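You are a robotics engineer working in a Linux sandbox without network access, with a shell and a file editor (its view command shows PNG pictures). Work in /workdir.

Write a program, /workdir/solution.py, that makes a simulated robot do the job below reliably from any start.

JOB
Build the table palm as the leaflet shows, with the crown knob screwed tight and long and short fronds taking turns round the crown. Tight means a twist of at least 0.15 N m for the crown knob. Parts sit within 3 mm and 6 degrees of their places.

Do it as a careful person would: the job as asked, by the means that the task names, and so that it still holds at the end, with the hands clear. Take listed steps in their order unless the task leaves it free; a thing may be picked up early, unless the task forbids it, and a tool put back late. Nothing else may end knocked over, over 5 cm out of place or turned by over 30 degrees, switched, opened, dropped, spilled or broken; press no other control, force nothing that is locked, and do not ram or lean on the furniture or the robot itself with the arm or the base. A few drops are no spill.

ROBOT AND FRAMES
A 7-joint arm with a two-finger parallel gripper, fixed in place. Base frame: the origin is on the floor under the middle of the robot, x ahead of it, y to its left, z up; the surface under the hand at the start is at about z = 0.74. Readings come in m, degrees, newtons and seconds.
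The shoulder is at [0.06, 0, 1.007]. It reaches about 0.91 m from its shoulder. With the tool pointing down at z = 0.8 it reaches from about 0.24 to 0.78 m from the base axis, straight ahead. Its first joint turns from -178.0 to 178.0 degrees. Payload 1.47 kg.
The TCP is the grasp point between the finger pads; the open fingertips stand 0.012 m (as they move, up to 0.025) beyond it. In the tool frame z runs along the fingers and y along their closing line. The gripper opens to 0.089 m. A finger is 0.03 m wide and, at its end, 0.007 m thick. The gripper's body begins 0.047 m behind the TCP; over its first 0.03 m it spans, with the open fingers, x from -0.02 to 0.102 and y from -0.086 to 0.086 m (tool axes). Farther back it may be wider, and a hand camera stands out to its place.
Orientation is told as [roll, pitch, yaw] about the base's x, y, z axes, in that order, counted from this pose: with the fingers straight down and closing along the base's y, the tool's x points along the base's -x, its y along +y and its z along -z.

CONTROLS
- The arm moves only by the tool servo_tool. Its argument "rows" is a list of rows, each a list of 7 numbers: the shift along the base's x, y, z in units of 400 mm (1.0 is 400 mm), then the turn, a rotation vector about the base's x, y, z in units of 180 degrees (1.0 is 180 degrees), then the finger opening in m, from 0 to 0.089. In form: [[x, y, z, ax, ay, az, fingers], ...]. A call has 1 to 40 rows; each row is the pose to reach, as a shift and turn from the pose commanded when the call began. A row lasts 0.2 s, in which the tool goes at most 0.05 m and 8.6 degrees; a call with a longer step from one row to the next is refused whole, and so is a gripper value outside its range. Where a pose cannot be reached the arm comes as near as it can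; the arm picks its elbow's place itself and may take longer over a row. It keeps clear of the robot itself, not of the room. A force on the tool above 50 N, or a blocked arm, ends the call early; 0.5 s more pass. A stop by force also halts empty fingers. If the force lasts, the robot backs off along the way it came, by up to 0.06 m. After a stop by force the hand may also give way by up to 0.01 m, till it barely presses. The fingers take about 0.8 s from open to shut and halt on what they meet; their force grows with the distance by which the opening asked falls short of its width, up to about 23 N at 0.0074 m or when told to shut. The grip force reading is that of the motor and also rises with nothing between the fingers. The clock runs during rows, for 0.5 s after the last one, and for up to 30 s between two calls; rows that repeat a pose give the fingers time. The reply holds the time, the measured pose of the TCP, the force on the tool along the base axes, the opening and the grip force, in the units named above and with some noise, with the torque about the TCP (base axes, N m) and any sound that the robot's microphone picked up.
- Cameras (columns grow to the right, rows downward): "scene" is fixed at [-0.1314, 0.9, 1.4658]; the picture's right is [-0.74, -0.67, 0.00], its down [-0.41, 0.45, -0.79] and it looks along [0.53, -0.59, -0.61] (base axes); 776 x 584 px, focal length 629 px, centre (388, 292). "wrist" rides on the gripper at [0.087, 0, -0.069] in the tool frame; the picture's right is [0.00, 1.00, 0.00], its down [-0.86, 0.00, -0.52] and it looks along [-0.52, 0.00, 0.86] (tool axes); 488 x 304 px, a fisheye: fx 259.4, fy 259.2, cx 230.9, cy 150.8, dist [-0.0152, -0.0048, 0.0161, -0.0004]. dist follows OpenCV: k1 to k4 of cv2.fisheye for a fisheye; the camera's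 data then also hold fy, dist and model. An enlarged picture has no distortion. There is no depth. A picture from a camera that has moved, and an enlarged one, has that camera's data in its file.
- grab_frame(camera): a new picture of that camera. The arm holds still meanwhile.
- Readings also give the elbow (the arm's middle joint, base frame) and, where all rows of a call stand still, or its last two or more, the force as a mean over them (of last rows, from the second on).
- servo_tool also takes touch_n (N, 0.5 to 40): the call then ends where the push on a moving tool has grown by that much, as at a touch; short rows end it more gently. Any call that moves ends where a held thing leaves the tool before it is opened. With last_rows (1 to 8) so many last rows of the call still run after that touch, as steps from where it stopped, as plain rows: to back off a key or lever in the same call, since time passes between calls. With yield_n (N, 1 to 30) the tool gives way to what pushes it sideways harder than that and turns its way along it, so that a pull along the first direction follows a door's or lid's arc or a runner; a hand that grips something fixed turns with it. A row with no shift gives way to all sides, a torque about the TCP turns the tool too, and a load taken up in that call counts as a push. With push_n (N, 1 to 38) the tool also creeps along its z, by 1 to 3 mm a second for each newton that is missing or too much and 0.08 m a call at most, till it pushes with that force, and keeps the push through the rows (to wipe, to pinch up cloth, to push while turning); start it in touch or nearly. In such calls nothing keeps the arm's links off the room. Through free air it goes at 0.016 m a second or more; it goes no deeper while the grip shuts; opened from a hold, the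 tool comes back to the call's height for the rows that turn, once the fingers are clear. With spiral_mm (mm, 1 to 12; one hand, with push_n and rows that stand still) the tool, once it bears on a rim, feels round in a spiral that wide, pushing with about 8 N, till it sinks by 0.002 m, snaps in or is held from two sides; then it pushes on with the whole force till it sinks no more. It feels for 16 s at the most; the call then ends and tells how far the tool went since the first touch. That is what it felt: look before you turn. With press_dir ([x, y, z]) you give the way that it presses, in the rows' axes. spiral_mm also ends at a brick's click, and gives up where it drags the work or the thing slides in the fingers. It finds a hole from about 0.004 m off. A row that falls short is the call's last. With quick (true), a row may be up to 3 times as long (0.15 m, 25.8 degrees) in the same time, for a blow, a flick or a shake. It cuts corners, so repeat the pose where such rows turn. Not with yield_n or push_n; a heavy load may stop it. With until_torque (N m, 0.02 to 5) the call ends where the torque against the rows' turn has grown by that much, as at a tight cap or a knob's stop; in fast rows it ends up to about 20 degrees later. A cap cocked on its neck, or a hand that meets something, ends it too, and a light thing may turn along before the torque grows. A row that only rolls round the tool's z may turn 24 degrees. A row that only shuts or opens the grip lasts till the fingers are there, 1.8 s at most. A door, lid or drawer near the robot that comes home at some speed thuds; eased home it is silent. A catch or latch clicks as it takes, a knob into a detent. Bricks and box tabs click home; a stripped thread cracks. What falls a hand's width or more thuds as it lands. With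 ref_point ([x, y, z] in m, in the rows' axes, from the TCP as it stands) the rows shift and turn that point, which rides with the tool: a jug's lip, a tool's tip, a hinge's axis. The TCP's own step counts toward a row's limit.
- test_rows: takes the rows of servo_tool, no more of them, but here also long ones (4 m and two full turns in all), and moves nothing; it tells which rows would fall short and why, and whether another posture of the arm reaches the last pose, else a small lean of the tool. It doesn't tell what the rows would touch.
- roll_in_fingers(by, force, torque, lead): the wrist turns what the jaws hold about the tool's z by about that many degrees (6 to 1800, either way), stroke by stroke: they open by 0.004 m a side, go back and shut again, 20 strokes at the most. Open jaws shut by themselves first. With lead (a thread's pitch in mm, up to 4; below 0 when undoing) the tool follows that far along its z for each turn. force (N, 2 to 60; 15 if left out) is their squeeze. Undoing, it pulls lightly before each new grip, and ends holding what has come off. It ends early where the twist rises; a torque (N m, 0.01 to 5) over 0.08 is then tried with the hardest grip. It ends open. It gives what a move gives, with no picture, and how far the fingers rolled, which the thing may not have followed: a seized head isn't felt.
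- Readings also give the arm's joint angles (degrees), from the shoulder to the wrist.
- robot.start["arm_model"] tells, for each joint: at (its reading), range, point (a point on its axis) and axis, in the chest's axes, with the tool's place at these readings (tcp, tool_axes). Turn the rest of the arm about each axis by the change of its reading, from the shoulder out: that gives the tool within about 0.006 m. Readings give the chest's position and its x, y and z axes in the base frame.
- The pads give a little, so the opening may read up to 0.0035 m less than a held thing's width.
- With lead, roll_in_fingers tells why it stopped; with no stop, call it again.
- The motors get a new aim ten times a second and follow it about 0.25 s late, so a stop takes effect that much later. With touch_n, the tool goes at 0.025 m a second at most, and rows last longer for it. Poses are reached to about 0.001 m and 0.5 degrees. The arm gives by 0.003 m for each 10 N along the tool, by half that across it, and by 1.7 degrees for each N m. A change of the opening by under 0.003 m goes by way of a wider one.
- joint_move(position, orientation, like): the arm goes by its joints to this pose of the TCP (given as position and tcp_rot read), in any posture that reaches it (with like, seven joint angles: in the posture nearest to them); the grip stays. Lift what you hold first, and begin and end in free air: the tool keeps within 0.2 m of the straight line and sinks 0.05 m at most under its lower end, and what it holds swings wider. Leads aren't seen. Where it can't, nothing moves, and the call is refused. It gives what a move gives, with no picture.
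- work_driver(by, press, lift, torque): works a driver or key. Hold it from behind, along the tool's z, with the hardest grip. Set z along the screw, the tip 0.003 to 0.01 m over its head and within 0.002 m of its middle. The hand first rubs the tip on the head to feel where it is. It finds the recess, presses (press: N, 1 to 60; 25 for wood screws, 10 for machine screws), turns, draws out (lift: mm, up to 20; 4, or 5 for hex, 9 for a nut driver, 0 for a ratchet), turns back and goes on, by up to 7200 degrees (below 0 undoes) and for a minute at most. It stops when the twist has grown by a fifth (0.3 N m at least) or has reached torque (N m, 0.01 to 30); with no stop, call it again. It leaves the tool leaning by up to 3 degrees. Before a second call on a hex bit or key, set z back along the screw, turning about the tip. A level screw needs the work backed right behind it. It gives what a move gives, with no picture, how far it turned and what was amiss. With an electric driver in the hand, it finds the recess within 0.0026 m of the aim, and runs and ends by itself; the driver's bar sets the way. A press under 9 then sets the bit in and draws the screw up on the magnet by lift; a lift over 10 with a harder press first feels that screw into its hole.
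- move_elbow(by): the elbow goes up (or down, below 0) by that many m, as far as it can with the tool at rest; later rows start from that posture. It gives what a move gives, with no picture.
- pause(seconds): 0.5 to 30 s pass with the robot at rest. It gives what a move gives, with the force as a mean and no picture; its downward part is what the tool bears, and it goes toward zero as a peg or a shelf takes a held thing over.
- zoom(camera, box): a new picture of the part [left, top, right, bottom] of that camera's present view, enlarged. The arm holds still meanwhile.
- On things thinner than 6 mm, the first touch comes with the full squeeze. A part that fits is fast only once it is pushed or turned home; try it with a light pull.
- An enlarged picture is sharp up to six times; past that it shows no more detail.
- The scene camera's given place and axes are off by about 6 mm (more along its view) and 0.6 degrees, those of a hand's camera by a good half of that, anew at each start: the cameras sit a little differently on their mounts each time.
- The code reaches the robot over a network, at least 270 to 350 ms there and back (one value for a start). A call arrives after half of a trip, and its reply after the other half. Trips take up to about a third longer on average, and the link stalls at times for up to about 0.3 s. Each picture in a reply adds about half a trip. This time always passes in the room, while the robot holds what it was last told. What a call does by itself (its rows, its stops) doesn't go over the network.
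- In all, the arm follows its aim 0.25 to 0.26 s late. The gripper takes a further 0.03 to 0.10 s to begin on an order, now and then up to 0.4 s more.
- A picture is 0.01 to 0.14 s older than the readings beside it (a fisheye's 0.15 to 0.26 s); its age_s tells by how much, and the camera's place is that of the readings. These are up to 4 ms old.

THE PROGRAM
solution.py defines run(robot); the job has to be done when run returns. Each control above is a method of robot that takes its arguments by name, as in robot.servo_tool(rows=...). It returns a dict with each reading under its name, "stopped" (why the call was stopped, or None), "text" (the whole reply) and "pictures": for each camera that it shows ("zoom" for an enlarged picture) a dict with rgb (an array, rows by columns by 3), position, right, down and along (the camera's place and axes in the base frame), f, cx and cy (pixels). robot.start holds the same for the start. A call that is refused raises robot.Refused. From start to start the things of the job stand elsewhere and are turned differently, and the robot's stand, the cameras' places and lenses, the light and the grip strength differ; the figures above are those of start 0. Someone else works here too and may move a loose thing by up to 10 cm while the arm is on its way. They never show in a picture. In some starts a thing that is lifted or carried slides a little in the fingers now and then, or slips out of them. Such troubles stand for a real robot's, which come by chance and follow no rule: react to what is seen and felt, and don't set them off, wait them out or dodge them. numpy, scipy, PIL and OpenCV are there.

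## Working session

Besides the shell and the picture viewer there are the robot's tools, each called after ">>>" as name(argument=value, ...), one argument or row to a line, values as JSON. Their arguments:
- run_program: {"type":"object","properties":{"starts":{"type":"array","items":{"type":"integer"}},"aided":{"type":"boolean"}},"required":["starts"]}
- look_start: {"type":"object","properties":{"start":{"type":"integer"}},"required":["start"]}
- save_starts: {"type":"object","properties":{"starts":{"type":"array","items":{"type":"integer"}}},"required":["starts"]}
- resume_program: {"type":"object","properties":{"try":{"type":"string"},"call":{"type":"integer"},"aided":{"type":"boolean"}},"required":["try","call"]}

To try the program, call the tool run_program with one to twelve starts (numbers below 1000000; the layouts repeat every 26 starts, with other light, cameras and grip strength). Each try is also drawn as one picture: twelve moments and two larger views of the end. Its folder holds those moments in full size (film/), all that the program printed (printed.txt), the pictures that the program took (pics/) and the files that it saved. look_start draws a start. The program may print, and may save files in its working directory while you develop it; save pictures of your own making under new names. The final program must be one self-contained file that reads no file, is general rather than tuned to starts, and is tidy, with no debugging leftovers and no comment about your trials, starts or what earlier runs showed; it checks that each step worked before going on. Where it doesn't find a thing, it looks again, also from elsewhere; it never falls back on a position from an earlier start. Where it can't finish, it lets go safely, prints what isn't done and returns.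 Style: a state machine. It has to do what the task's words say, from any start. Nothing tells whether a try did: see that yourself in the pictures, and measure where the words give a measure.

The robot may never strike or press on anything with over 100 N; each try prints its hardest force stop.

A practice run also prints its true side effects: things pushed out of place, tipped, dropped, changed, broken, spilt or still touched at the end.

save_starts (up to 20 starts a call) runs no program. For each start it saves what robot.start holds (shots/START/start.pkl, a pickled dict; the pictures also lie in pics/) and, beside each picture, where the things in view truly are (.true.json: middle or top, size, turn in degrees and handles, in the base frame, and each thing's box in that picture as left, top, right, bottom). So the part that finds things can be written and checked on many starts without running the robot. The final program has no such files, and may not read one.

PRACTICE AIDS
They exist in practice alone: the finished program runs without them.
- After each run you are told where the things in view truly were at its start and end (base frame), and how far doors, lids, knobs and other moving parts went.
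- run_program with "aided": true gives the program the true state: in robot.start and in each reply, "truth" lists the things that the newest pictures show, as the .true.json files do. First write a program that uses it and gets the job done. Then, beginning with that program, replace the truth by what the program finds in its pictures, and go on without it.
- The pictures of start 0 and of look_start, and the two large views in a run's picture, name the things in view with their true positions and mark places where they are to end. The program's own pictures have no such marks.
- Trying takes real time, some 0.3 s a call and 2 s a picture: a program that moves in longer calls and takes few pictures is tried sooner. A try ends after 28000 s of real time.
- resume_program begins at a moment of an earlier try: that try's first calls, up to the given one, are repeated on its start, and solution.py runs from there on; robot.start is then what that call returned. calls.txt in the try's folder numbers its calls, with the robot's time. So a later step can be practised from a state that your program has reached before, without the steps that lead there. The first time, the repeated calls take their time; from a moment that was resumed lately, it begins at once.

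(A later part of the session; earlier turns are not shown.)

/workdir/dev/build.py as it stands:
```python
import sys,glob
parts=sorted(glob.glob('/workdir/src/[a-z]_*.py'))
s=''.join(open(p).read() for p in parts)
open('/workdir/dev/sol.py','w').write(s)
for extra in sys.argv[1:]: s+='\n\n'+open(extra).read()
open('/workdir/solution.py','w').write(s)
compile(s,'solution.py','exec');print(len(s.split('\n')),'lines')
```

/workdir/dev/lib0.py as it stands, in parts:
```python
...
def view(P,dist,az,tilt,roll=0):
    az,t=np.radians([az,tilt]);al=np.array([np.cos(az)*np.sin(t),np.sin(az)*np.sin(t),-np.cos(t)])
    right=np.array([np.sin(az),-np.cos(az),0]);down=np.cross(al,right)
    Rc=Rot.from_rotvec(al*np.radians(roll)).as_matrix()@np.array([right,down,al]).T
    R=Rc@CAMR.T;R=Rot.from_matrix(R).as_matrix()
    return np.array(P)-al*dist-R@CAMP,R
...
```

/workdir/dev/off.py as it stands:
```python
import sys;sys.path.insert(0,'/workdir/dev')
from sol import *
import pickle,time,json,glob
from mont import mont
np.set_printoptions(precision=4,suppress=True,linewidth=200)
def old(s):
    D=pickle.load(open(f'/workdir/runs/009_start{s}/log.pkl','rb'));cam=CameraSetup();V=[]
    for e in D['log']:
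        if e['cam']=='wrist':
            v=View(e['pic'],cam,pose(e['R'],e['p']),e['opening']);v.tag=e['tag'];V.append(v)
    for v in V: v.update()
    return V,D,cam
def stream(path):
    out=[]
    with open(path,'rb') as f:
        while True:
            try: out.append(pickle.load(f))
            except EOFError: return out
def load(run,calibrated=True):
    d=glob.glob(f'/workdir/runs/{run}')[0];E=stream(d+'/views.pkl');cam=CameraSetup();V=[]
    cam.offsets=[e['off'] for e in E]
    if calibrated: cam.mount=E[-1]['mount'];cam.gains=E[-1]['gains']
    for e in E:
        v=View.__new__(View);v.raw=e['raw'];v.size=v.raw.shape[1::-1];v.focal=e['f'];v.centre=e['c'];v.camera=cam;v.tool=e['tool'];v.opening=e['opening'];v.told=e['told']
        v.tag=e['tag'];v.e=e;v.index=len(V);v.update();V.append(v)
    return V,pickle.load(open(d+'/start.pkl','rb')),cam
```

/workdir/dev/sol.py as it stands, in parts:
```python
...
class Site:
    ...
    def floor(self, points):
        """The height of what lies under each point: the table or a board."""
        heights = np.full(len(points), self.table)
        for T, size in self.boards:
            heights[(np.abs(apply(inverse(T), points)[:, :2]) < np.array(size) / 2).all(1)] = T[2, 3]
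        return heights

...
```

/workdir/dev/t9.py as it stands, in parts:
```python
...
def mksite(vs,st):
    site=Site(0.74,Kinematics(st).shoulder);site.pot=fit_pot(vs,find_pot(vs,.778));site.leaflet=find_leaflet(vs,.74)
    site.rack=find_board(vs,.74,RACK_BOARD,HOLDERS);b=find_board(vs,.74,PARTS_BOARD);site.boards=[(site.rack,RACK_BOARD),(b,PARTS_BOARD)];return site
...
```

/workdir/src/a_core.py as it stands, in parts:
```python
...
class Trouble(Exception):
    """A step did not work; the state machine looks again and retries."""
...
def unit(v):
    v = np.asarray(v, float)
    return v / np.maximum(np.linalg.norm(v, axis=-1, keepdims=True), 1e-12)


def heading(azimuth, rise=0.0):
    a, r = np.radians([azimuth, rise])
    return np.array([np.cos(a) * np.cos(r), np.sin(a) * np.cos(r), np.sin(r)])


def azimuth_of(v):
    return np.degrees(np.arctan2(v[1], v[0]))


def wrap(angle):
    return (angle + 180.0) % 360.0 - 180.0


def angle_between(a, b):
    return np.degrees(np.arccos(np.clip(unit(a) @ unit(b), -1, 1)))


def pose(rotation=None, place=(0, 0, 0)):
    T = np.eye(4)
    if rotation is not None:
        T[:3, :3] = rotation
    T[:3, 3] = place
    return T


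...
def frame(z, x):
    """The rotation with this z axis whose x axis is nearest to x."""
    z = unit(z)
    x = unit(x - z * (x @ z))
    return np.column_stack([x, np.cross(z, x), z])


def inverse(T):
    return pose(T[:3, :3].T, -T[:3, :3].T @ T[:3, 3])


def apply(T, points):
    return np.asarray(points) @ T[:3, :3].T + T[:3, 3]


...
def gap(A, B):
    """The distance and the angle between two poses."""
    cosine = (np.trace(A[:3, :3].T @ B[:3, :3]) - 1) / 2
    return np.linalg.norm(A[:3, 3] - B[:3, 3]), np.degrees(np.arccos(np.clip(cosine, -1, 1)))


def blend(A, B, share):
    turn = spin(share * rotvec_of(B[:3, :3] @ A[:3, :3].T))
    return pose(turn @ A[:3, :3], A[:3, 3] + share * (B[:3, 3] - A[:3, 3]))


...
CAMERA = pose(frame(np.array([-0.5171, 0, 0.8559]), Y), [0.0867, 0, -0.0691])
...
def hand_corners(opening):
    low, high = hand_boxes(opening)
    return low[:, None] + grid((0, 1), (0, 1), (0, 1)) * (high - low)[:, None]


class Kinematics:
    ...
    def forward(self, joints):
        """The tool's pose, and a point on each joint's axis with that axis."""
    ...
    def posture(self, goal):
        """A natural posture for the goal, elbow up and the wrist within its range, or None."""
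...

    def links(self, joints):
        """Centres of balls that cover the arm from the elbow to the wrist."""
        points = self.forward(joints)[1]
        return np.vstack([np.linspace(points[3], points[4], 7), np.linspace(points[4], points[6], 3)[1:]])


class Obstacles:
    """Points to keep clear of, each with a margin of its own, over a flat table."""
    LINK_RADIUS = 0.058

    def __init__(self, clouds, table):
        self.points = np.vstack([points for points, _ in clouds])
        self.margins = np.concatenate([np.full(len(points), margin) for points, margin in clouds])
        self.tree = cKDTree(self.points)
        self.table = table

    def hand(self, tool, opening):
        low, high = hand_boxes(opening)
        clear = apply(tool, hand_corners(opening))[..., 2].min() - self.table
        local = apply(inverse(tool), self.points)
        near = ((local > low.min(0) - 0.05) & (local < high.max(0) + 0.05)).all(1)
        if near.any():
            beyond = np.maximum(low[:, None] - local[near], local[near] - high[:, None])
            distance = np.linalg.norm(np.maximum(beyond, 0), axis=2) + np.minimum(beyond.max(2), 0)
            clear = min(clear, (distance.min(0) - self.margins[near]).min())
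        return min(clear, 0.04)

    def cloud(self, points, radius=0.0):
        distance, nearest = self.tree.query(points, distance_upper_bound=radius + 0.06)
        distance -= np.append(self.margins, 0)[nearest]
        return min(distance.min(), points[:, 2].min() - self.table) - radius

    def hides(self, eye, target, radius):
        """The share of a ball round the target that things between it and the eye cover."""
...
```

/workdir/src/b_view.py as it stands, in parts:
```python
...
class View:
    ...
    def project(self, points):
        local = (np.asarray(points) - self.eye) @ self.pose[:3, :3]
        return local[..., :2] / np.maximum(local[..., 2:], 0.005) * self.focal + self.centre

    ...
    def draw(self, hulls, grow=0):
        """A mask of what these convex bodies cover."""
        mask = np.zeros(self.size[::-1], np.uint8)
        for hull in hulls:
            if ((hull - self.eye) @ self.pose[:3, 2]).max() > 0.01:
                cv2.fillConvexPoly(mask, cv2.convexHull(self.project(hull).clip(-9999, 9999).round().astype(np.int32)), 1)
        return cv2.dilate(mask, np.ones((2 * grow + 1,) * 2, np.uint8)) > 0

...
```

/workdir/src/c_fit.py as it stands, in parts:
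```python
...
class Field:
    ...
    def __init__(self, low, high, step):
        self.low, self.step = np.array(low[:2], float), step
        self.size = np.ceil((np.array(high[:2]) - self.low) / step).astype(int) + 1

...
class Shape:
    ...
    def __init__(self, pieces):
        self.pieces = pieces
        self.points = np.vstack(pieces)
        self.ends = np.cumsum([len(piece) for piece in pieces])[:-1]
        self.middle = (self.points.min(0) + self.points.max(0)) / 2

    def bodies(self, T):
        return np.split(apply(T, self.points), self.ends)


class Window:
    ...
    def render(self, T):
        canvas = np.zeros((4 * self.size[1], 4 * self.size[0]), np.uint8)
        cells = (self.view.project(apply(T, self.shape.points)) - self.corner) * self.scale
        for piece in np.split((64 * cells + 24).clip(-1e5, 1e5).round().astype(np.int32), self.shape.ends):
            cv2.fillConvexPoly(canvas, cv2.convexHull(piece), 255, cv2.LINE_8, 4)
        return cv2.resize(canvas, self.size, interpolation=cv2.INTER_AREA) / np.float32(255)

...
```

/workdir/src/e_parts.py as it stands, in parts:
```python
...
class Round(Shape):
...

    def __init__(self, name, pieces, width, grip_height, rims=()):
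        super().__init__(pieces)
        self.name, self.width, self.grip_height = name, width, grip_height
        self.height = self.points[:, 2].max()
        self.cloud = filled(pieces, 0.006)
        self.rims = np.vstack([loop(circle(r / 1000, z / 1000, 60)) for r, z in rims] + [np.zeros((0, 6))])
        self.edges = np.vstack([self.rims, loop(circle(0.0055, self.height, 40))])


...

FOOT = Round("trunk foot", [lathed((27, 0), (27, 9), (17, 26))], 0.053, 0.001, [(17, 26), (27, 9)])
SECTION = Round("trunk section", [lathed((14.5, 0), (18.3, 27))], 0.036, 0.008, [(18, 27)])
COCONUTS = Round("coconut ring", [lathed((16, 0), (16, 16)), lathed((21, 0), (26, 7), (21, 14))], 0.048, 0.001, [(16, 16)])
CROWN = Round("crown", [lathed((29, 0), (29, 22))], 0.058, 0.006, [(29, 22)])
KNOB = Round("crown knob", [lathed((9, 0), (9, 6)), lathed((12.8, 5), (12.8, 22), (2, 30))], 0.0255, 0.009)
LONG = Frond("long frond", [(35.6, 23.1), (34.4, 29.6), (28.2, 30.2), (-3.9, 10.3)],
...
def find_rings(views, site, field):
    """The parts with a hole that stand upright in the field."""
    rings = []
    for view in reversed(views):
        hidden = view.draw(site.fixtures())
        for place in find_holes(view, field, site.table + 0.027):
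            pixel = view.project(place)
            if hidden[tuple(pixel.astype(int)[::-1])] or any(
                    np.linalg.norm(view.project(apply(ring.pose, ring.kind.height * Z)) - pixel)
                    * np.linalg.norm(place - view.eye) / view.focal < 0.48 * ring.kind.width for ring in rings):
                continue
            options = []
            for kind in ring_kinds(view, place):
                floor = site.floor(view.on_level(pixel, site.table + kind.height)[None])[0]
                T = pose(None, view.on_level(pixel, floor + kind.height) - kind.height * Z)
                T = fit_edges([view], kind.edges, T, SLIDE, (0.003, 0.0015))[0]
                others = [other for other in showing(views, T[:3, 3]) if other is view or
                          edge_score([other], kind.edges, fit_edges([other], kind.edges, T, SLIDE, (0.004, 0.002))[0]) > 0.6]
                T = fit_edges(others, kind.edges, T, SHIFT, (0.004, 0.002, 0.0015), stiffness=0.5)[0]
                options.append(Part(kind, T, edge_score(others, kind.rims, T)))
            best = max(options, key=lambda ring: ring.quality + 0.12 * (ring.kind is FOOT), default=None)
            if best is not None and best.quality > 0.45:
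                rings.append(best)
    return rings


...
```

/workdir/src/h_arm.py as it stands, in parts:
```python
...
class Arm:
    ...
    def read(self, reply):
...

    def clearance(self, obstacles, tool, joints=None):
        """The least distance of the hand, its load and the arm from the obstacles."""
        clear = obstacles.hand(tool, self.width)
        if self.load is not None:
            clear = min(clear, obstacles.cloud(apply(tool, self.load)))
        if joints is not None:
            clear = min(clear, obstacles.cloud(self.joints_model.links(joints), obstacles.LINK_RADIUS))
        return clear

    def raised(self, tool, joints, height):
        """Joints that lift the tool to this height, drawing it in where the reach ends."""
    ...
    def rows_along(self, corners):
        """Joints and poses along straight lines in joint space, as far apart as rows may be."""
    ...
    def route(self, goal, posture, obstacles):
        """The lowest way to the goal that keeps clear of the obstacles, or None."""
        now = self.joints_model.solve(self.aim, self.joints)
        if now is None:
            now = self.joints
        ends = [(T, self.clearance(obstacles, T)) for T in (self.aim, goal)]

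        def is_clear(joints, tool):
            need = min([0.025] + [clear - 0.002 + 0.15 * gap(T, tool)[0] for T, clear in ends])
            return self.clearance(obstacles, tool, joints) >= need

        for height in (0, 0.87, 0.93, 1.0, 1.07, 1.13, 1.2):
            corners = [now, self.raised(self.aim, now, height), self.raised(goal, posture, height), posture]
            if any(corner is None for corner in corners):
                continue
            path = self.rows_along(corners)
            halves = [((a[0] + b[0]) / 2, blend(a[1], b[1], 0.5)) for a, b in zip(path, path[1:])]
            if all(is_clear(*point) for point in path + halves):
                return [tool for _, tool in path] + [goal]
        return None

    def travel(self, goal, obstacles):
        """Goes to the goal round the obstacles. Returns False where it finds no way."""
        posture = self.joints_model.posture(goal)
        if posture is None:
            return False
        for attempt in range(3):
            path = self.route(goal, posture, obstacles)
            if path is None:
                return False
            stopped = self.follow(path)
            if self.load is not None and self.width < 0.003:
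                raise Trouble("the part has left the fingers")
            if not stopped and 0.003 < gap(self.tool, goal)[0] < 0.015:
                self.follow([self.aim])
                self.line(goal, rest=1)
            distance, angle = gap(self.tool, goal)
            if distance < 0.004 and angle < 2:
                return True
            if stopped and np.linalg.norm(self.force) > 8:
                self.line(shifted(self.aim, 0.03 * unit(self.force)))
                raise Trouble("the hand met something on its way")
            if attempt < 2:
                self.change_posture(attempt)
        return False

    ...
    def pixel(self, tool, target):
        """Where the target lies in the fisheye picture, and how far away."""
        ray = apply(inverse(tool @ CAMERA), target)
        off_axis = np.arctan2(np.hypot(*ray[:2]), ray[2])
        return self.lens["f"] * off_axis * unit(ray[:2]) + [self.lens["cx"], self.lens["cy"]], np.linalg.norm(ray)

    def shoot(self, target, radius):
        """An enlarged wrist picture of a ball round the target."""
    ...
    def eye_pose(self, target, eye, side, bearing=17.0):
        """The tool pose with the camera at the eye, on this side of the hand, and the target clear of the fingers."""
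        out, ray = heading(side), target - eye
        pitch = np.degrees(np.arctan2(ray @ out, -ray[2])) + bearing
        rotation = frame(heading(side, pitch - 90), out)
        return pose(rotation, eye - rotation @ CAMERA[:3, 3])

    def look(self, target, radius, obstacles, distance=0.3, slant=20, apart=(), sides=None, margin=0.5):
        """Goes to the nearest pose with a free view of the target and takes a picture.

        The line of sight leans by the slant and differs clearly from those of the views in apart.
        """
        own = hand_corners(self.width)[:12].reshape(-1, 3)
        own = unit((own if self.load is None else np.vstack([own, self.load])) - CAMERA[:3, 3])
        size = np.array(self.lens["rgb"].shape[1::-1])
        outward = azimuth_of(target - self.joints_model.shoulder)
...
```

```bash
cd /workdir; sed -i 's/best is not None and best.quality > 0.45/best is not None and best.quality > 0.74/' src/e_parts.py; python dev/build.py; cd dev; sed -i 's/fit_pot(vs,find_pot(vs,.778))/fit_pot(vs,find_pot(vs,.778),0.002)/' t9.py; rm site9.pkl; (python t9.py rf 9 10 > a.txt 2>&1 & python t9.py rf 11 12 > b.txt 2>&1; wait); cat a.txt b.txt; python t9.py r 1 4 6;  python -m cProfile -s cumtime t9.py f 3 | head -40 | cut -c1-150
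```

```text
1204 lines
9 4.5 1.1 0.5s crow 1.00 0.4 | foot 0.99 0.7 | sect 0.94 1.2 | coco 0.91 0.5 | sect 0.93 1.0 | sect 0.96 1.0 | sect 0.92 1.0 K [(array([0.386, 0.433, 0.764]), 0.9)]
9 20.9s shor 0.93 1.9 y0 t1 | shor 0.94 1.5 y0 t1 | shor 0.94 1.2 y-0 t1 | shor 0.91 0.6 y-0 t-1 | long 0.94 1.4 y-0 t1 | long 0.92 1.0 y-1 t2 | long 0.93 1.2 y0 t1 | long 0.92 0.5 y-1 t1
10 4.4 1.0 0.2s sect 0.97 0.8 | crow 1.00 1.0 | coco 0.91 0.5 | sect 0.96 0.7 | sect 0.95 0.5 | sect 0.91 0.7 | foot 0.99 1.0 | BAD trunk foot 0.74 [ 0.398 -0.084  0.761] near trunk section 372 K [(array([0.433, 0.357, 0.764]), 0.89)]
10 18.9s shor 0.92 1.8 y-1 t-2 | shor 0.92 1.2 y-1 t1 | shor 0.93 1.2 y-0 t1 | long 0.93 0.7 y1 t0 | long 0.92 0.9 y-1 t1 | long 0.93 1.4 y-0 t1 | long 0.93 0.7 y-0 t1 | shor 0.92 1.7 y-1 t1
11 4.7 1.1 0.4s sect 0.96 1.2 | coco 0.90 1.0 | crow 1.00 1.4 | foot 0.99 1.1 | sect 0.93 1.4 | sect 0.95 1.5 | sect 0.97 1.5 K [(array([0.377, 0.328, 0.765]), 0.89)]
11 17.8s shor 0.93 2.1 y-1 t-3 | shor 0.94 2.5 y-0 t3 | shor 0.94 1.4 y-0 t1 | long 0.93 0.5 y0 t0 | long 0.93 1.0 y-0 t-0 | long 0.93 1.4 y-0 t2 | long 0.93 0.8 y0 t0 | shor 0.88 2.2 y-1 t-2
12 4.2 1.0 0.4s foot 0.91 4.3 | crow 1.00 0.8 | sect 0.95 1.9 | coco 0.90 1.1 | sect 0.94 1.9 | sect 0.98 0.9 | sect 0.96 0.3 K [(array([0.561, 0.391, 0.756]), 0.87)]
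12 17.5s shor 0.93 1.5 y0 t1 | shor 0.94 1.9 y1 t1 | shor 0.94 0.8 y-0 t2 | long 0.92 1.5 y0 t0 | long 0.92 0.8 y0 t-1 | long 0.91 0.4 y-1 t1 | long 0.92 0.4 y-1 t1 | shor 0.90 1.2 y1 t2
1 0.0 1.0 0.4s sect 0.96 1.1 | coco 0.91 1.3 | crow 1.00 1.8 | sect 0.96 2.3 | sect 0.93 1.7 | sect 0.96 1.8 | foot 1.00 1.8 K [(array([0.381, 0.306, 0.756]), 0.87)]
4 0.0 1.1 0.3s sect 0.97 1.5 | sect 0.91 1.6 | crow 1.00 0.7 | coco 0.93 0.7 | sect 0.96 1.0 | foot 0.98 1.1 | sect 0.97 1.3 K [(array([0.473, 0.292, 0.764]), 0.88)]
6 0.0 1.0 0.3s foot 0.96 0.6 | crow 1.00 1.1 | sect 0.92 1.5 | coco 0.90 0.9 | sect 0.97 1.0 | sect 0.98 0.5 | sect 0.83 1.5 K [(array([0.288, 0.382, 0.755]), 0.82)]
3 26.0s shor 0.94 0.9 y-0 t1 | shor 0.93 1.9 y2 t2 | shor 0.94 2.1 y1 t1 | shor 0.92 1.2 y0 t-2 | long 0.93 0.4 y-0 t1 | long 0.94 1.3 y1 t1 | long 0.
         12385899 function calls (12367068 primitive calls) in 28.907 seconds

   Ordered by: cumulative time

   ncalls  tottime  percall  cumtime  percall filename:lineno(function)
    543/1    0.012    0.000   28.909   28.909 {built-in method builtins.exec}
        1    0.000    0.000   28.909   28.909 t9.py:1(<module>)
        1    0.079    0.079   25.998   25.998 sol.py:907(find_fronds)
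       47    0.002    0.000   22.032    0.469 sol.py:899(fit_frond)
       47    0.247    0.005   22.002    0.468 sol.py:499(fit_outline)
132125/131598    0.052    0.000   19.284    0.000 {built-in method builtins.max}
       55    0.002    0.000   19.230    0.350 sol.py:920(<genexpr>)
     4927    0.152    0.000   15.892    0.003 sol.py:512(misses)
    20856    2.001    0.000   15.758    0.001 sol.py:484(render)
    19032    0.427    0.000   15.295    0.001 sol.py:495(misses)
    21184    0.079    0.000    5.775    0.000 _shape_base_impl.py:810(split)
    21184    2.461    0.000    5.680    0.000 _shape_base_impl.py:749(array_split)
        1    0.031    0.031    3.575    3.575 sol.py:878(guess_fronds)
      213    0.801    0.004    3.484    0.016 sol.py:297(draw)
  1283982    3.217    0.000    3.217    0.000 {fillConvexPoly}
       73    0.008    0.000    3.188    0.044 __init__.py:1(<module>)
  1249458    0.752    0.000    2.616    0.000 fromnumeric.py:577(swapaxes)
  1283982    2.527    0.000    2.527    0.000 {convexHull}
       10    0.145    0.015    2.261    0.226 sol.py:355(search)
    99726    2.216    0.000    2.241    0.000 sol.py:274(project)
      600    1.946    0.003    2.078    0.003 sol.py:345(gather)
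  1253592    0.880    0.000    1.942    0.000 fromnumeric.py:51(_wrapfunc)
    668/1    0.009    0.000    1.567    1.567 <frozen importlib._bootstrap>:1349(_find_and_load)
    666/1    0.006    0.000    1.567    1.567 <frozen importlib._bootstrap>:1304(_find_and_load_unlocked)
    638/1    0.005    0.000    1.567    1.567 <frozen importlib._bootstrap>:911(_load_unlocked)
    522/1    0.003    0.000    1.567    1.567 <frozen importlib._bootstrap_external>:1017(exec_module)
   1581/3    0.005    0.000    1.567    0.522 <frozen importlib._bootstrap>:480(_call_with_frames_removed)
        1    0.000    0.000    1.566    1.566 off.py:1(<module>)
        1    0.001    0.001    1.446    1.446 sol.py:1(<module>)
     1644    0.033    0.000    1.391    0.001 sol.py:491(watch)
        1    0.011    0.011    1.290    1.290 sol.py:838(find_rings)
    19774    1.181    0.000    1.181    0.000 {GaussianBlur}
      594    0.043    0.000    1.110    0.002 sol.py:286(plan)
       26    0.071    0.003    1.051    0.040 sol.py:336(lay)
```

```bash
cd /workdir; python - <<'E'
s=open('src/c_fit.py').read()
s=s.replace('''        self.ends = np.cumsum([len(piece) for piece in pieces])[:-1]
''','''        ends = np.cumsum([0] + [len(piece) for piece in pieces])
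        self.spans = [slice(a, b) for a, b in zip(ends, ends[1:])]
''')
s=s.replace('''        return np.split(apply(T, self.points), self.ends)
''','''        points = apply(T, self.points)
        return [points[span] for span in self.spans]
''')
s=s.replace('''        for piece in np.split((64 * cells + 24).clip(-1e5, 1e5).round().astype(np.int32), self.shape.ends):
            cv2.fillConvexPoly(canvas, cv2.convexHull(piece), 255, cv2.LINE_8, 4)
''','''        points = (64 * cells + 24).clip(-1e5, 1e5).round().astype(np.int32)
        for span in self.shape.spans:
            cv2.fillConvexPoly(canvas, cv2.convexHull(points[span]), 255, cv2.LINE_8, 4)
''')
open('src/c_fit.py','w').write(s)
s=open('src/b_view.py').read()
s=s.replace('''        for hull in hulls:
            if ((hull - self.eye) @ self.pose[:3, 2]).max() > 0.01:
                cv2.fillConvexPoly(mask, cv2.convexHull(self.project(hull).clip(-9999, 9999).round().astype(np.int32)), 1)
''','''        if len(hulls):
            points, ends = np.vstack(hulls), np.cumsum([0] + [len(hull) for hull in hulls])
            pixels = self.project(points).clip(-9999, 9999).round().astype(np.int32)
            ahead = np.maximum.reduceat((points - self.eye) @ self.pose[:3, 2], ends[:-1]) > 0.01
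            for first, last in zip(ends[:-1][ahead], ends[1:][ahead]):
                cv2.fillConvexPoly(mask, cv2.convexHull(pixels[first:last]), 1)
''')
open('src/b_view.py','w').write(s)
s=open('src/e_parts.py').read()
s=s.replace("best.quality > 0.74","best.quality > 0.77")
s=s.replace('''    def __init__(self, name, pieces, width, grip_height, rims=()):
        super().__init__(pieces)
        self.name, self.width, self.grip_height = name, width, grip_height
''','''    def __init__(self, name, pieces, width, grip, rims=()):
        super().__init__(pieces)
        self.name, self.width = name, width
        self.tip_height, self.grip_height = np.array(grip) / 1000
''')
s=s.replace("0.053, 0.001,","0.053, (2, 5),").replace("0.036, 0.008,","0.036, (9, 26),").replace("0.048, 0.001,","0.048, (2, 7),").replace("0.058, 0.006,","0.058, (5, 14),").replace("0.0255, 0.009)","0.0255, (8, 15))")
open('src/e_parts.py','w').write(s)
s=open('src/a_core.py').read()
s=s.replace('''    """Points to keep clear of, each with a margin of its own, over a flat table."""''','''    """Points to keep clear of, each with a margin of its own.

    floor gives the height of the ground under points; canopy gives a height that is safe even if things were moved.
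    """''')
s=s.replace("def __init__(self, clouds, table):","def __init__(self, clouds, floor, canopy):").replace("        self.table = table\n","        self.floor, self.canopy = floor, canopy\n")
s=s.replace("        clear = apply(tool, hand_corners(opening))[..., 2].min() - self.table\n","        corners = apply(tool, hand_corners(opening).reshape(-1, 3))\n        clear = (corners[:, 2] - self.floor(corners)).min()\n")
s=s.replace("points[:, 2].min() - self.table) - radius","(points[:, 2] - self.floor(points)).min()) - radius")
open('src/a_core.py','w').write(s)

s=open('src/h_arm.py').read()
a=s.index("        for height in (0, 0.87");b=s.index("    def travel(")
s=s[:a]+'''        def is_high(tool):
            points = apply(tool, self.outline())
            return (points[:, 2] > obstacles.canopy(points)).all()

        short = gap(self.aim, goal)[0] < 0.05
        for wary, height in itertools.product((not short, False), (0, 0.89, 0.94, 1.0, 1.04, 1.08, 1.13, 1.2)):
            corners = [now, self.raised(self.aim, now, height), self.raised(goal, posture, height), posture]
            if any(corner is None for corner in corners):
                continue
            if wary and not all(is_high(self.joints_model.forward(joints)[0]) for joints in np.linspace(*corners[1:3], 9)):
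                continue
            path = self.rows_along(corners)
            halves = [((a[0] + b[0]) / 2, blend(a[1], b[1], 0.5)) for a, b in zip(path, path[1:])]
            if all(is_clear(*point) for point in path + halves):
                return [tool for _, tool in path] + [goal]
        return None

'''+s[b:]
s=s.replace('''    def clearance(self, obstacles, tool, joints=None):''','''    def outline(self):
        """Points of the hand and its load, in the tool frame."""
        corners = hand_corners(self.width).reshape(-1, 3)
        return corners if self.load is None else np.vstack([corners, self.load])

    def clearance(self, obstacles, tool, joints=None):''')
a=s.index("    def look(")
s=s[:a]+'''    def look(self, target, radius, obstacles, distance=0.28, slant=20, apart=()):
        """Goes to the nearest pose with a free view of the target and takes a picture.

        The line of sight leans by about the slant and differs from those of the views in apart.
        """
        own = hand_corners(self.width)[:12].reshape(-1, 3)
        own = unit((own if self.load is None else np.vstack([own, self.load])) - CAMERA[:3, 3])
        size = np.array(self.lens["rgb"].shape[1::-1])
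        outward = azimuth_of(target - self.joints_model.shoulder)
        sides = [azimuth_of(self.aim[:3, 0])] + [outward + turn for turn in range(-135, 136, 45)]
        options = []
        for around, (further, lean) in itertools.product(range(0, 360, 30), ((0, 1), (0.1, 1), (0.04, 1.6), (0.06, 0.5))):
            direction = heading(outward + around, 90 - slant * lean)
            spread = min([angle_between(direction, view.eye - target) for view in apart] + [90])
            eye = target + (distance + further) * direction
            cost = 60 * obstacles.hides(eye, target, radius / 2) + 30 * further + 5 * abs(lean - 1) + max(1.6 * slant - spread, 0)
            for side, bearing in itertools.product(sides, (17, 28)):
                tool = self.eye_pose(target, eye, side, bearing)
                spot, _ = self.pixel(tool, target)
                ray = unit(apply(inverse(tool), target) - CAMERA[:3, 3])
                free = np.arccos((own @ ray).max()) * (distance + further) / radius
                if (spot > 25).all() and (spot < size - 25).all():
                    shift, turn = gap(self.aim, tool)
                    options.append((cost + max(shift / 0.06, turn / 11) + abs(wrap(side - outward)) / 40
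                                    + 60 * max(0.8 - free, 0), tool))
        tools = (tool for _, tool in sorted(options, key=lambda option: option[0])
                 if self.clearance(obstacles, tool) > 0.025 and self.joints_model.is_easy(tool))
        for tool in itertools.islice(tools, 8):
            if self.travel(tool, obstacles):
                return self.shoot(target, radius)
        raise Trouble("no place to look from")
'''
s=s.replace("import","import")
open('src/h_arm.py','w').write(s)
s=open('src/a_core.py').read()
s=s.replace('''    def links(self, joints):''','''    def strain(self, joints):
        """0 for a comfortable posture, rising to about 1 at the end of a joint or with the arm stretched out."""
        room = np.minimum(joints - self.low, self.high - joints).min()
        return max(1 - room / 15, 0) + max(1 - joints[3] / 35, 0)

    def is_easy(self, goal):
        joints = self.posture(goal)
        return joints is not None and self.strain(joints) < 0.9

    def links(self, joints):''')
open('src/a_core.py','w').write(s)
E
python -c "
import pickle;st=pickle.load(open('/workdir/runs/011_start0/start.pkl','rb'));print(st['arm_model']['range']);print(st['text'][:1500])"; grep -h "" runs/006_start0/printed.txt | grep -i "click\|sound\|heard\|micro" | head -5; grep -h -i "click\|sound\|heard\|thud" runs/00[68]*/printed.txt | head
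```

```text
[[-175.0, 175.0], [-116.0, 118.0], [-175.0, 175.0], [-3.0, 181.0], [-175.0, 175.0], [-95.0, 178.0], [-175.0, 175.0]]
time: 0.0
position: [0.4161, 0.2026, 1.0202]
tcp_rot: [0.0, 0.0, 0.0]
wrist_force: [-0.5, 0.3, 0.3]
moment: [0.0, 0.0, 0.0]
opening: 0.0888
grasp_force: 0.0
joint angles: [64.9, -15.7, -31.6, 121.9, -8.6, 71.8, -143.0]
elbow: [0.0682, -0.0443, 1.3026]
chest position: [-0.0, -0.0, 1.0072]
chest axes: [[1.0, 0.0004, 0.0], [-0.0004, 1.0, 0.0], [0.0, 0.0, 1.0]]
```

```bash
cd /workdir; ls; ls src dev; wc -l src/*.py; cat src/a_core.py
```

```text
dev
pics
runs
shots
solution.py
src
start0
dev:
a.txt
b.txt
build.py
c2.py
cal0.py
cal1.py
col.py
core0.py
dbg.py
ext.py
fm.py
fr_long_24.npy
fr_long_26.npy
fr_short_24.npy
fr_short_26.npy
frfit.py
inst.pkl
inst_long.pkl
inst_short.pkl
kin1.py
kin2.py
l.txt
l4.txt
lib0.py
mont.py
mounts.pkl
off.py
pix.npy
pk.npy
rectlib.py
s.txt
s4.txt
shape_long_24.npy
shape_long_25.npy
shape_long_26.npy
shape_short_24.npy
site0.pkl
site1.pkl
site10.pkl
site11.pkl
site12.pkl
site2.pkl
site3.pkl
site4.pkl
site5.pkl
site6.pkl
site8.pkl
site9.pkl
sol.py
t1.py
t10.py
t2.py
t3.py
t4.py
t5.py
t6.py
t7.py
t8.py
t9.py
v1.py
v2.py
v3.py
x_collect.py

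src:
a_core.py
b_view.py
c_fit.py
d_find.py
e_parts.py
f_site.py
h_arm.py
  243 src/a_core.py
   93 src/b_view.py
  221 src/c_fit.py
  138 src/d_find.py
  254 src/e_parts.py
   40 src/f_site.py
  237 src/h_arm.py
 1226 total
"""Builds the table palm: trunk, coconut ring, crown, knob, then the long and the short fronds.

Lengths are in metres and angles in degrees. A pose is a 4 x 4 matrix in the base frame.
"""
import itertools

import cv2
import numpy as np
from scipy import ndimage
from scipy.optimize import least_squares
from scipy.spatial import cKDTree
from scipy.spatial.transform import Rotation


class Trouble(Exception):
    """A step did not work; the state machine looks again and retries."""


# ---------------------------------------------------------------- poses

X, Y, Z = np.eye(3)
TOOL_DOWN = np.diag([-1.0, 1.0, -1.0])


def unit(v):
    v = np.asarray(v, float)
    return v / np.maximum(np.linalg.norm(v, axis=-1, keepdims=True), 1e-12)


def heading(azimuth, rise=0.0):
    a, r = np.radians([azimuth, rise])
    return np.array([np.cos(a) * np.cos(r), np.sin(a) * np.cos(r), np.sin(r)])


def azimuth_of(v):
    return np.degrees(np.arctan2(v[1], v[0]))


def wrap(angle):
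    return (angle + 180.0) % 360.0 - 180.0


def angle_between(a, b):
    return np.degrees(np.arccos(np.clip(unit(a) @ unit(b), -1, 1)))


def pose(rotation=None, place=(0, 0, 0)):
    T = np.eye(4)
    if rotation is not None:
        T[:3, :3] = rotation
    T[:3, 3] = place
    return T


def spin(rotvec):
    return cv2.Rodrigues(np.radians(np.asarray(rotvec, float)))[0]


def rotvec_of(rotation):
    return Rotation.from_matrix(rotation).as_rotvec(degrees=True)


def frame(z, x):
    """The rotation with this z axis whose x axis is nearest to x."""
    z = unit(z)
    x = unit(x - z * (x @ z))
    return np.column_stack([x, np.cross(z, x), z])


def inverse(T):
    return pose(T[:3, :3].T, -T[:3, :3].T @ T[:3, 3])


def apply(T, points):
    return np.asarray(points) @ T[:3, :3].T + T[:3, 3]


def shifted(T, by):
    return pose(T[:3, :3], T[:3, 3] + by)


def gap(A, B):
    """The distance and the angle between two poses."""
    cosine = (np.trace(A[:3, :3].T @ B[:3, :3]) - 1) / 2
    return np.linalg.norm(A[:3, 3] - B[:3, 3]), np.degrees(np.arccos(np.clip(cosine, -1, 1)))


def blend(A, B, share):
    turn = spin(share * rotvec_of(B[:3, :3] @ A[:3, :3].T))
    return pose(turn @ A[:3, :3], A[:3, 3] + share * (B[:3, 3] - A[:3, 3]))


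def circle(radius, z=0.0, count=48):
    a = np.linspace(0, 2 * np.pi, count, endpoint=False)
    return np.column_stack([radius * np.cos(a), radius * np.sin(a), np.full(count, z)])


def grid(xs, ys, zs):
    return np.stack(np.meshgrid(xs, ys, zs, indexing="ij"), -1).reshape(-1, 3).astype(float)


# ---------------------------------------------------------------- the arm and the hand

CAMERA = pose(frame(np.array([-0.5171, 0, 0.8559]), Y), [0.0867, 0, -0.0691])
WIDE_OPEN = 0.089


def finger_tip(opening):
    """How far the fingertips stand beyond the TCP."""
    return np.interp(opening, [0, 0.02, 0.036, 0.055, 0.075, 0.089], [0.025, 0.0247, 0.0236, 0.021, 0.0165, 0.012])


def hand_boxes(opening):
    """The hand as boxes in the tool frame: their lower corners and their upper corners."""
    h, tip = opening / 2, finger_tip(opening)
    finger = [(0.015, h, h + 0.007, tip - 0.039, tip),
              (0.008, h + 0.007, h + 0.014, tip - 0.040, tip - 0.007),
              (0.014, h + 0.004, h + 0.018, tip - 0.072, tip - 0.039),
              (0.009, h + 0.018, h + 0.028, tip - 0.072, tip - 0.046),
              (0.009, h + 0.028, h + 0.040, tip - 0.080, tip - 0.055),
              (0.007, 0.040, 0.054 + 0.375 * opening, -0.085, tip - 0.060)]
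    body = [(-0.022, 0.031, 0.051, -0.078, -0.047), (-0.030, 0.035, 0.051, -0.115, -0.078),
            (-0.040, 0.040, 0.052, -0.200, -0.115), (-0.057, -0.030, 0.017, -0.120, -0.079),
            (0.035, 0.080, 0.008, -0.125, -0.084), (0.074, 0.103, 0.016, -0.098, -0.060)]
    boxes = [((-x, y0, z0), (x, y1, z1)) for x, a, b, z0, z1 in finger for y0, y1 in ((a, b), (-b, -a))]
    boxes += [((x0, -y, z0), (x1, y, z1)) for x0, x1, y, z0, z1 in body]
    return np.array(boxes).transpose(1, 0, 2)


def hand_corners(opening):
    low, high = hand_boxes(opening)
    return low[:, None] + grid((0, 1), (0, 1), (0, 1)) * (high - low)[:, None]


class Kinematics:
    """The arm's joints, as the robot describes them at the start."""

    def __init__(self, start):
        model = start["arm_model"]
        chest = pose(np.array(start["chest axes"]).T, start["chest position"])
        self.zero = np.array(model["at"])
        self.low, self.high = np.array(model["range"]).T + [[4], [-4]]
        self.points = apply(chest, model["point"])
        self.axes = unit(np.array(model["axis"]) @ chest[:3, :3].T)
        self.home = chest @ pose(np.array(model["tool_axes"]).T, model["tcp"])
        self.home[:3, :3] = frame(self.home[:3, 2], self.home[:3, 0])
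        self.shoulder = self.points[1]

    def forward(self, joints):
        """The tool's pose, and a point on each joint's axis with that axis."""
        R, t = np.eye(3), np.zeros(3)
        points, axes = np.empty((7, 3)), np.empty((7, 3))
        for i, change in enumerate(joints - self.zero):
            points[i], axes[i] = R @ self.points[i] + t, R @ self.axes[i]
            R = R @ spin(self.axes[i] * change)
            t = points[i] - R @ self.points[i]
        return pose(R, t) @ self.home, points, axes

    def solve(self, goal, seed, relax=0.0):
        """Joints near the seed that reach the goal, or None. relax draws the elbow upright."""
        joints = np.array(seed, float)
        for count in range(40):
            T, points, axes = self.forward(joints)
            turn = cv2.Rodrigues(goal[:3, :3] @ T[:3, :3].T)[0].ravel()
            error = np.r_[goal[:3, 3] - T[:3, 3], 0.3 * turn]
            pull = relax if count < 10 else 0.0
            if not pull and np.linalg.norm(error) < 2e-4:
                return joints
            J = np.vstack([np.cross(axes, T[:3, 3] - points).T, 0.3 * axes.T])
            wish = -pull * np.radians(joints) * [0, 0, 1, 0, 0.3, 0, 0]
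            step = np.degrees(wish + J.T @ np.linalg.solve(J @ J.T + 1e-4 * np.eye(6), error - J @ wish))
            joints += step * min(1.0, 25 / max(np.abs(step).max(), 1e-9))
            joints[:6] = np.clip(joints[:6], self.low[:6], self.high[:6])
        return None

    def posture(self, goal):
        """A natural posture for the goal, elbow up and the wrist within its range, or None."""
        bearing = azimuth_of(goal[:3, 3] - self.shoulder)
        for swing in (0, 35, -35):
            seed = np.array([bearing - swing, 0, swing, 120, 0, 60, 0.0])
            level = self.forward(seed)[0]
            seed[6] = azimuth_of(level[:3, :3].T @ frame(level[:3, 2], goal[:3, 0])[:, 0])
            joints = self.solve(goal, seed, relax=0.0 if swing else 0.4)
            if joints is None:
                return None
            joints[6] = wrap(joints[6])
            if self.low[6] < joints[6] < self.high[6]:
                return joints
        return None

    def strain(self, joints):
        """0 for a comfortable posture, rising to about 1 at the end of a joint or with the arm stretched out."""
        room = np.minimum(joints - self.low, self.high - joints).min()
        return max(1 - room / 15, 0) + max(1 - joints[3] / 35, 0)

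    def is_easy(self, goal):
        joints = self.posture(goal)
        return joints is not None and self.strain(joints) < 0.9

    def links(self, joints):
        """Centres of balls that cover the arm from the elbow to the wrist."""
        points = self.forward(joints)[1]
        return np.vstack([np.linspace(points[3], points[4], 7), np.linspace(points[4], points[6], 3)[1:]])


class Obstacles:
    """Points to keep clear of, each with a margin of its own.

    floor gives the height of the ground under points; canopy gives a height that is safe even if things were moved.
    """
    LINK_RADIUS = 0.058

    def __init__(self, clouds, floor, canopy):
        self.points = np.vstack([points for points, _ in clouds])
        self.margins = np.concatenate([np.full(len(points), margin) for points, margin in clouds])
        self.tree = cKDTree(self.points)
        self.floor, self.canopy = floor, canopy

    def hand(self, tool, opening):
        low, high = hand_boxes(opening)
        corners = apply(tool, hand_corners(opening).reshape(-1, 3))
        clear = (corners[:, 2] - self.floor(corners)).min()
        local = apply(inverse(tool), self.points)
        near = ((local > low.min(0) - 0.05) & (local < high.max(0) + 0.05)).all(1)
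        if near.any():
            beyond = np.maximum(low[:, None] - local[near], local[near] - high[:, None])
            distance = np.linalg.norm(np.maximum(beyond, 0), axis=2) + np.minimum(beyond.max(2), 0)
            clear = min(clear, (distance.min(0) - self.margins[near]).min())
        return min(clear, 0.04)

    def cloud(self, points, radius=0.0):
        distance, nearest = self.tree.query(points, distance_upper_bound=radius + 0.06)
        distance -= np.append(self.margins, 0)[nearest]
        return min(distance.min(), (points[:, 2] - self.floor(points)).min()) - radius

    def hides(self, eye, target, radius):
        """The share of a ball round the target that things between it and the eye cover."""
        depth = np.linalg.norm(target - eye)
        local = (self.points - eye) @ frame(target - eye, X + 0.1 * Y)
        local = local[(local[:, 2] > 0.02) & (local[:, 2] < depth - 0.035)]
        seen = local[:, :2] * depth / local[:, 2:]
        cells = np.floor(seen[np.linalg.norm(seen, axis=1) < radius] / radius * 3)
        return len(np.unique(cells, axis=0)) / 32
```

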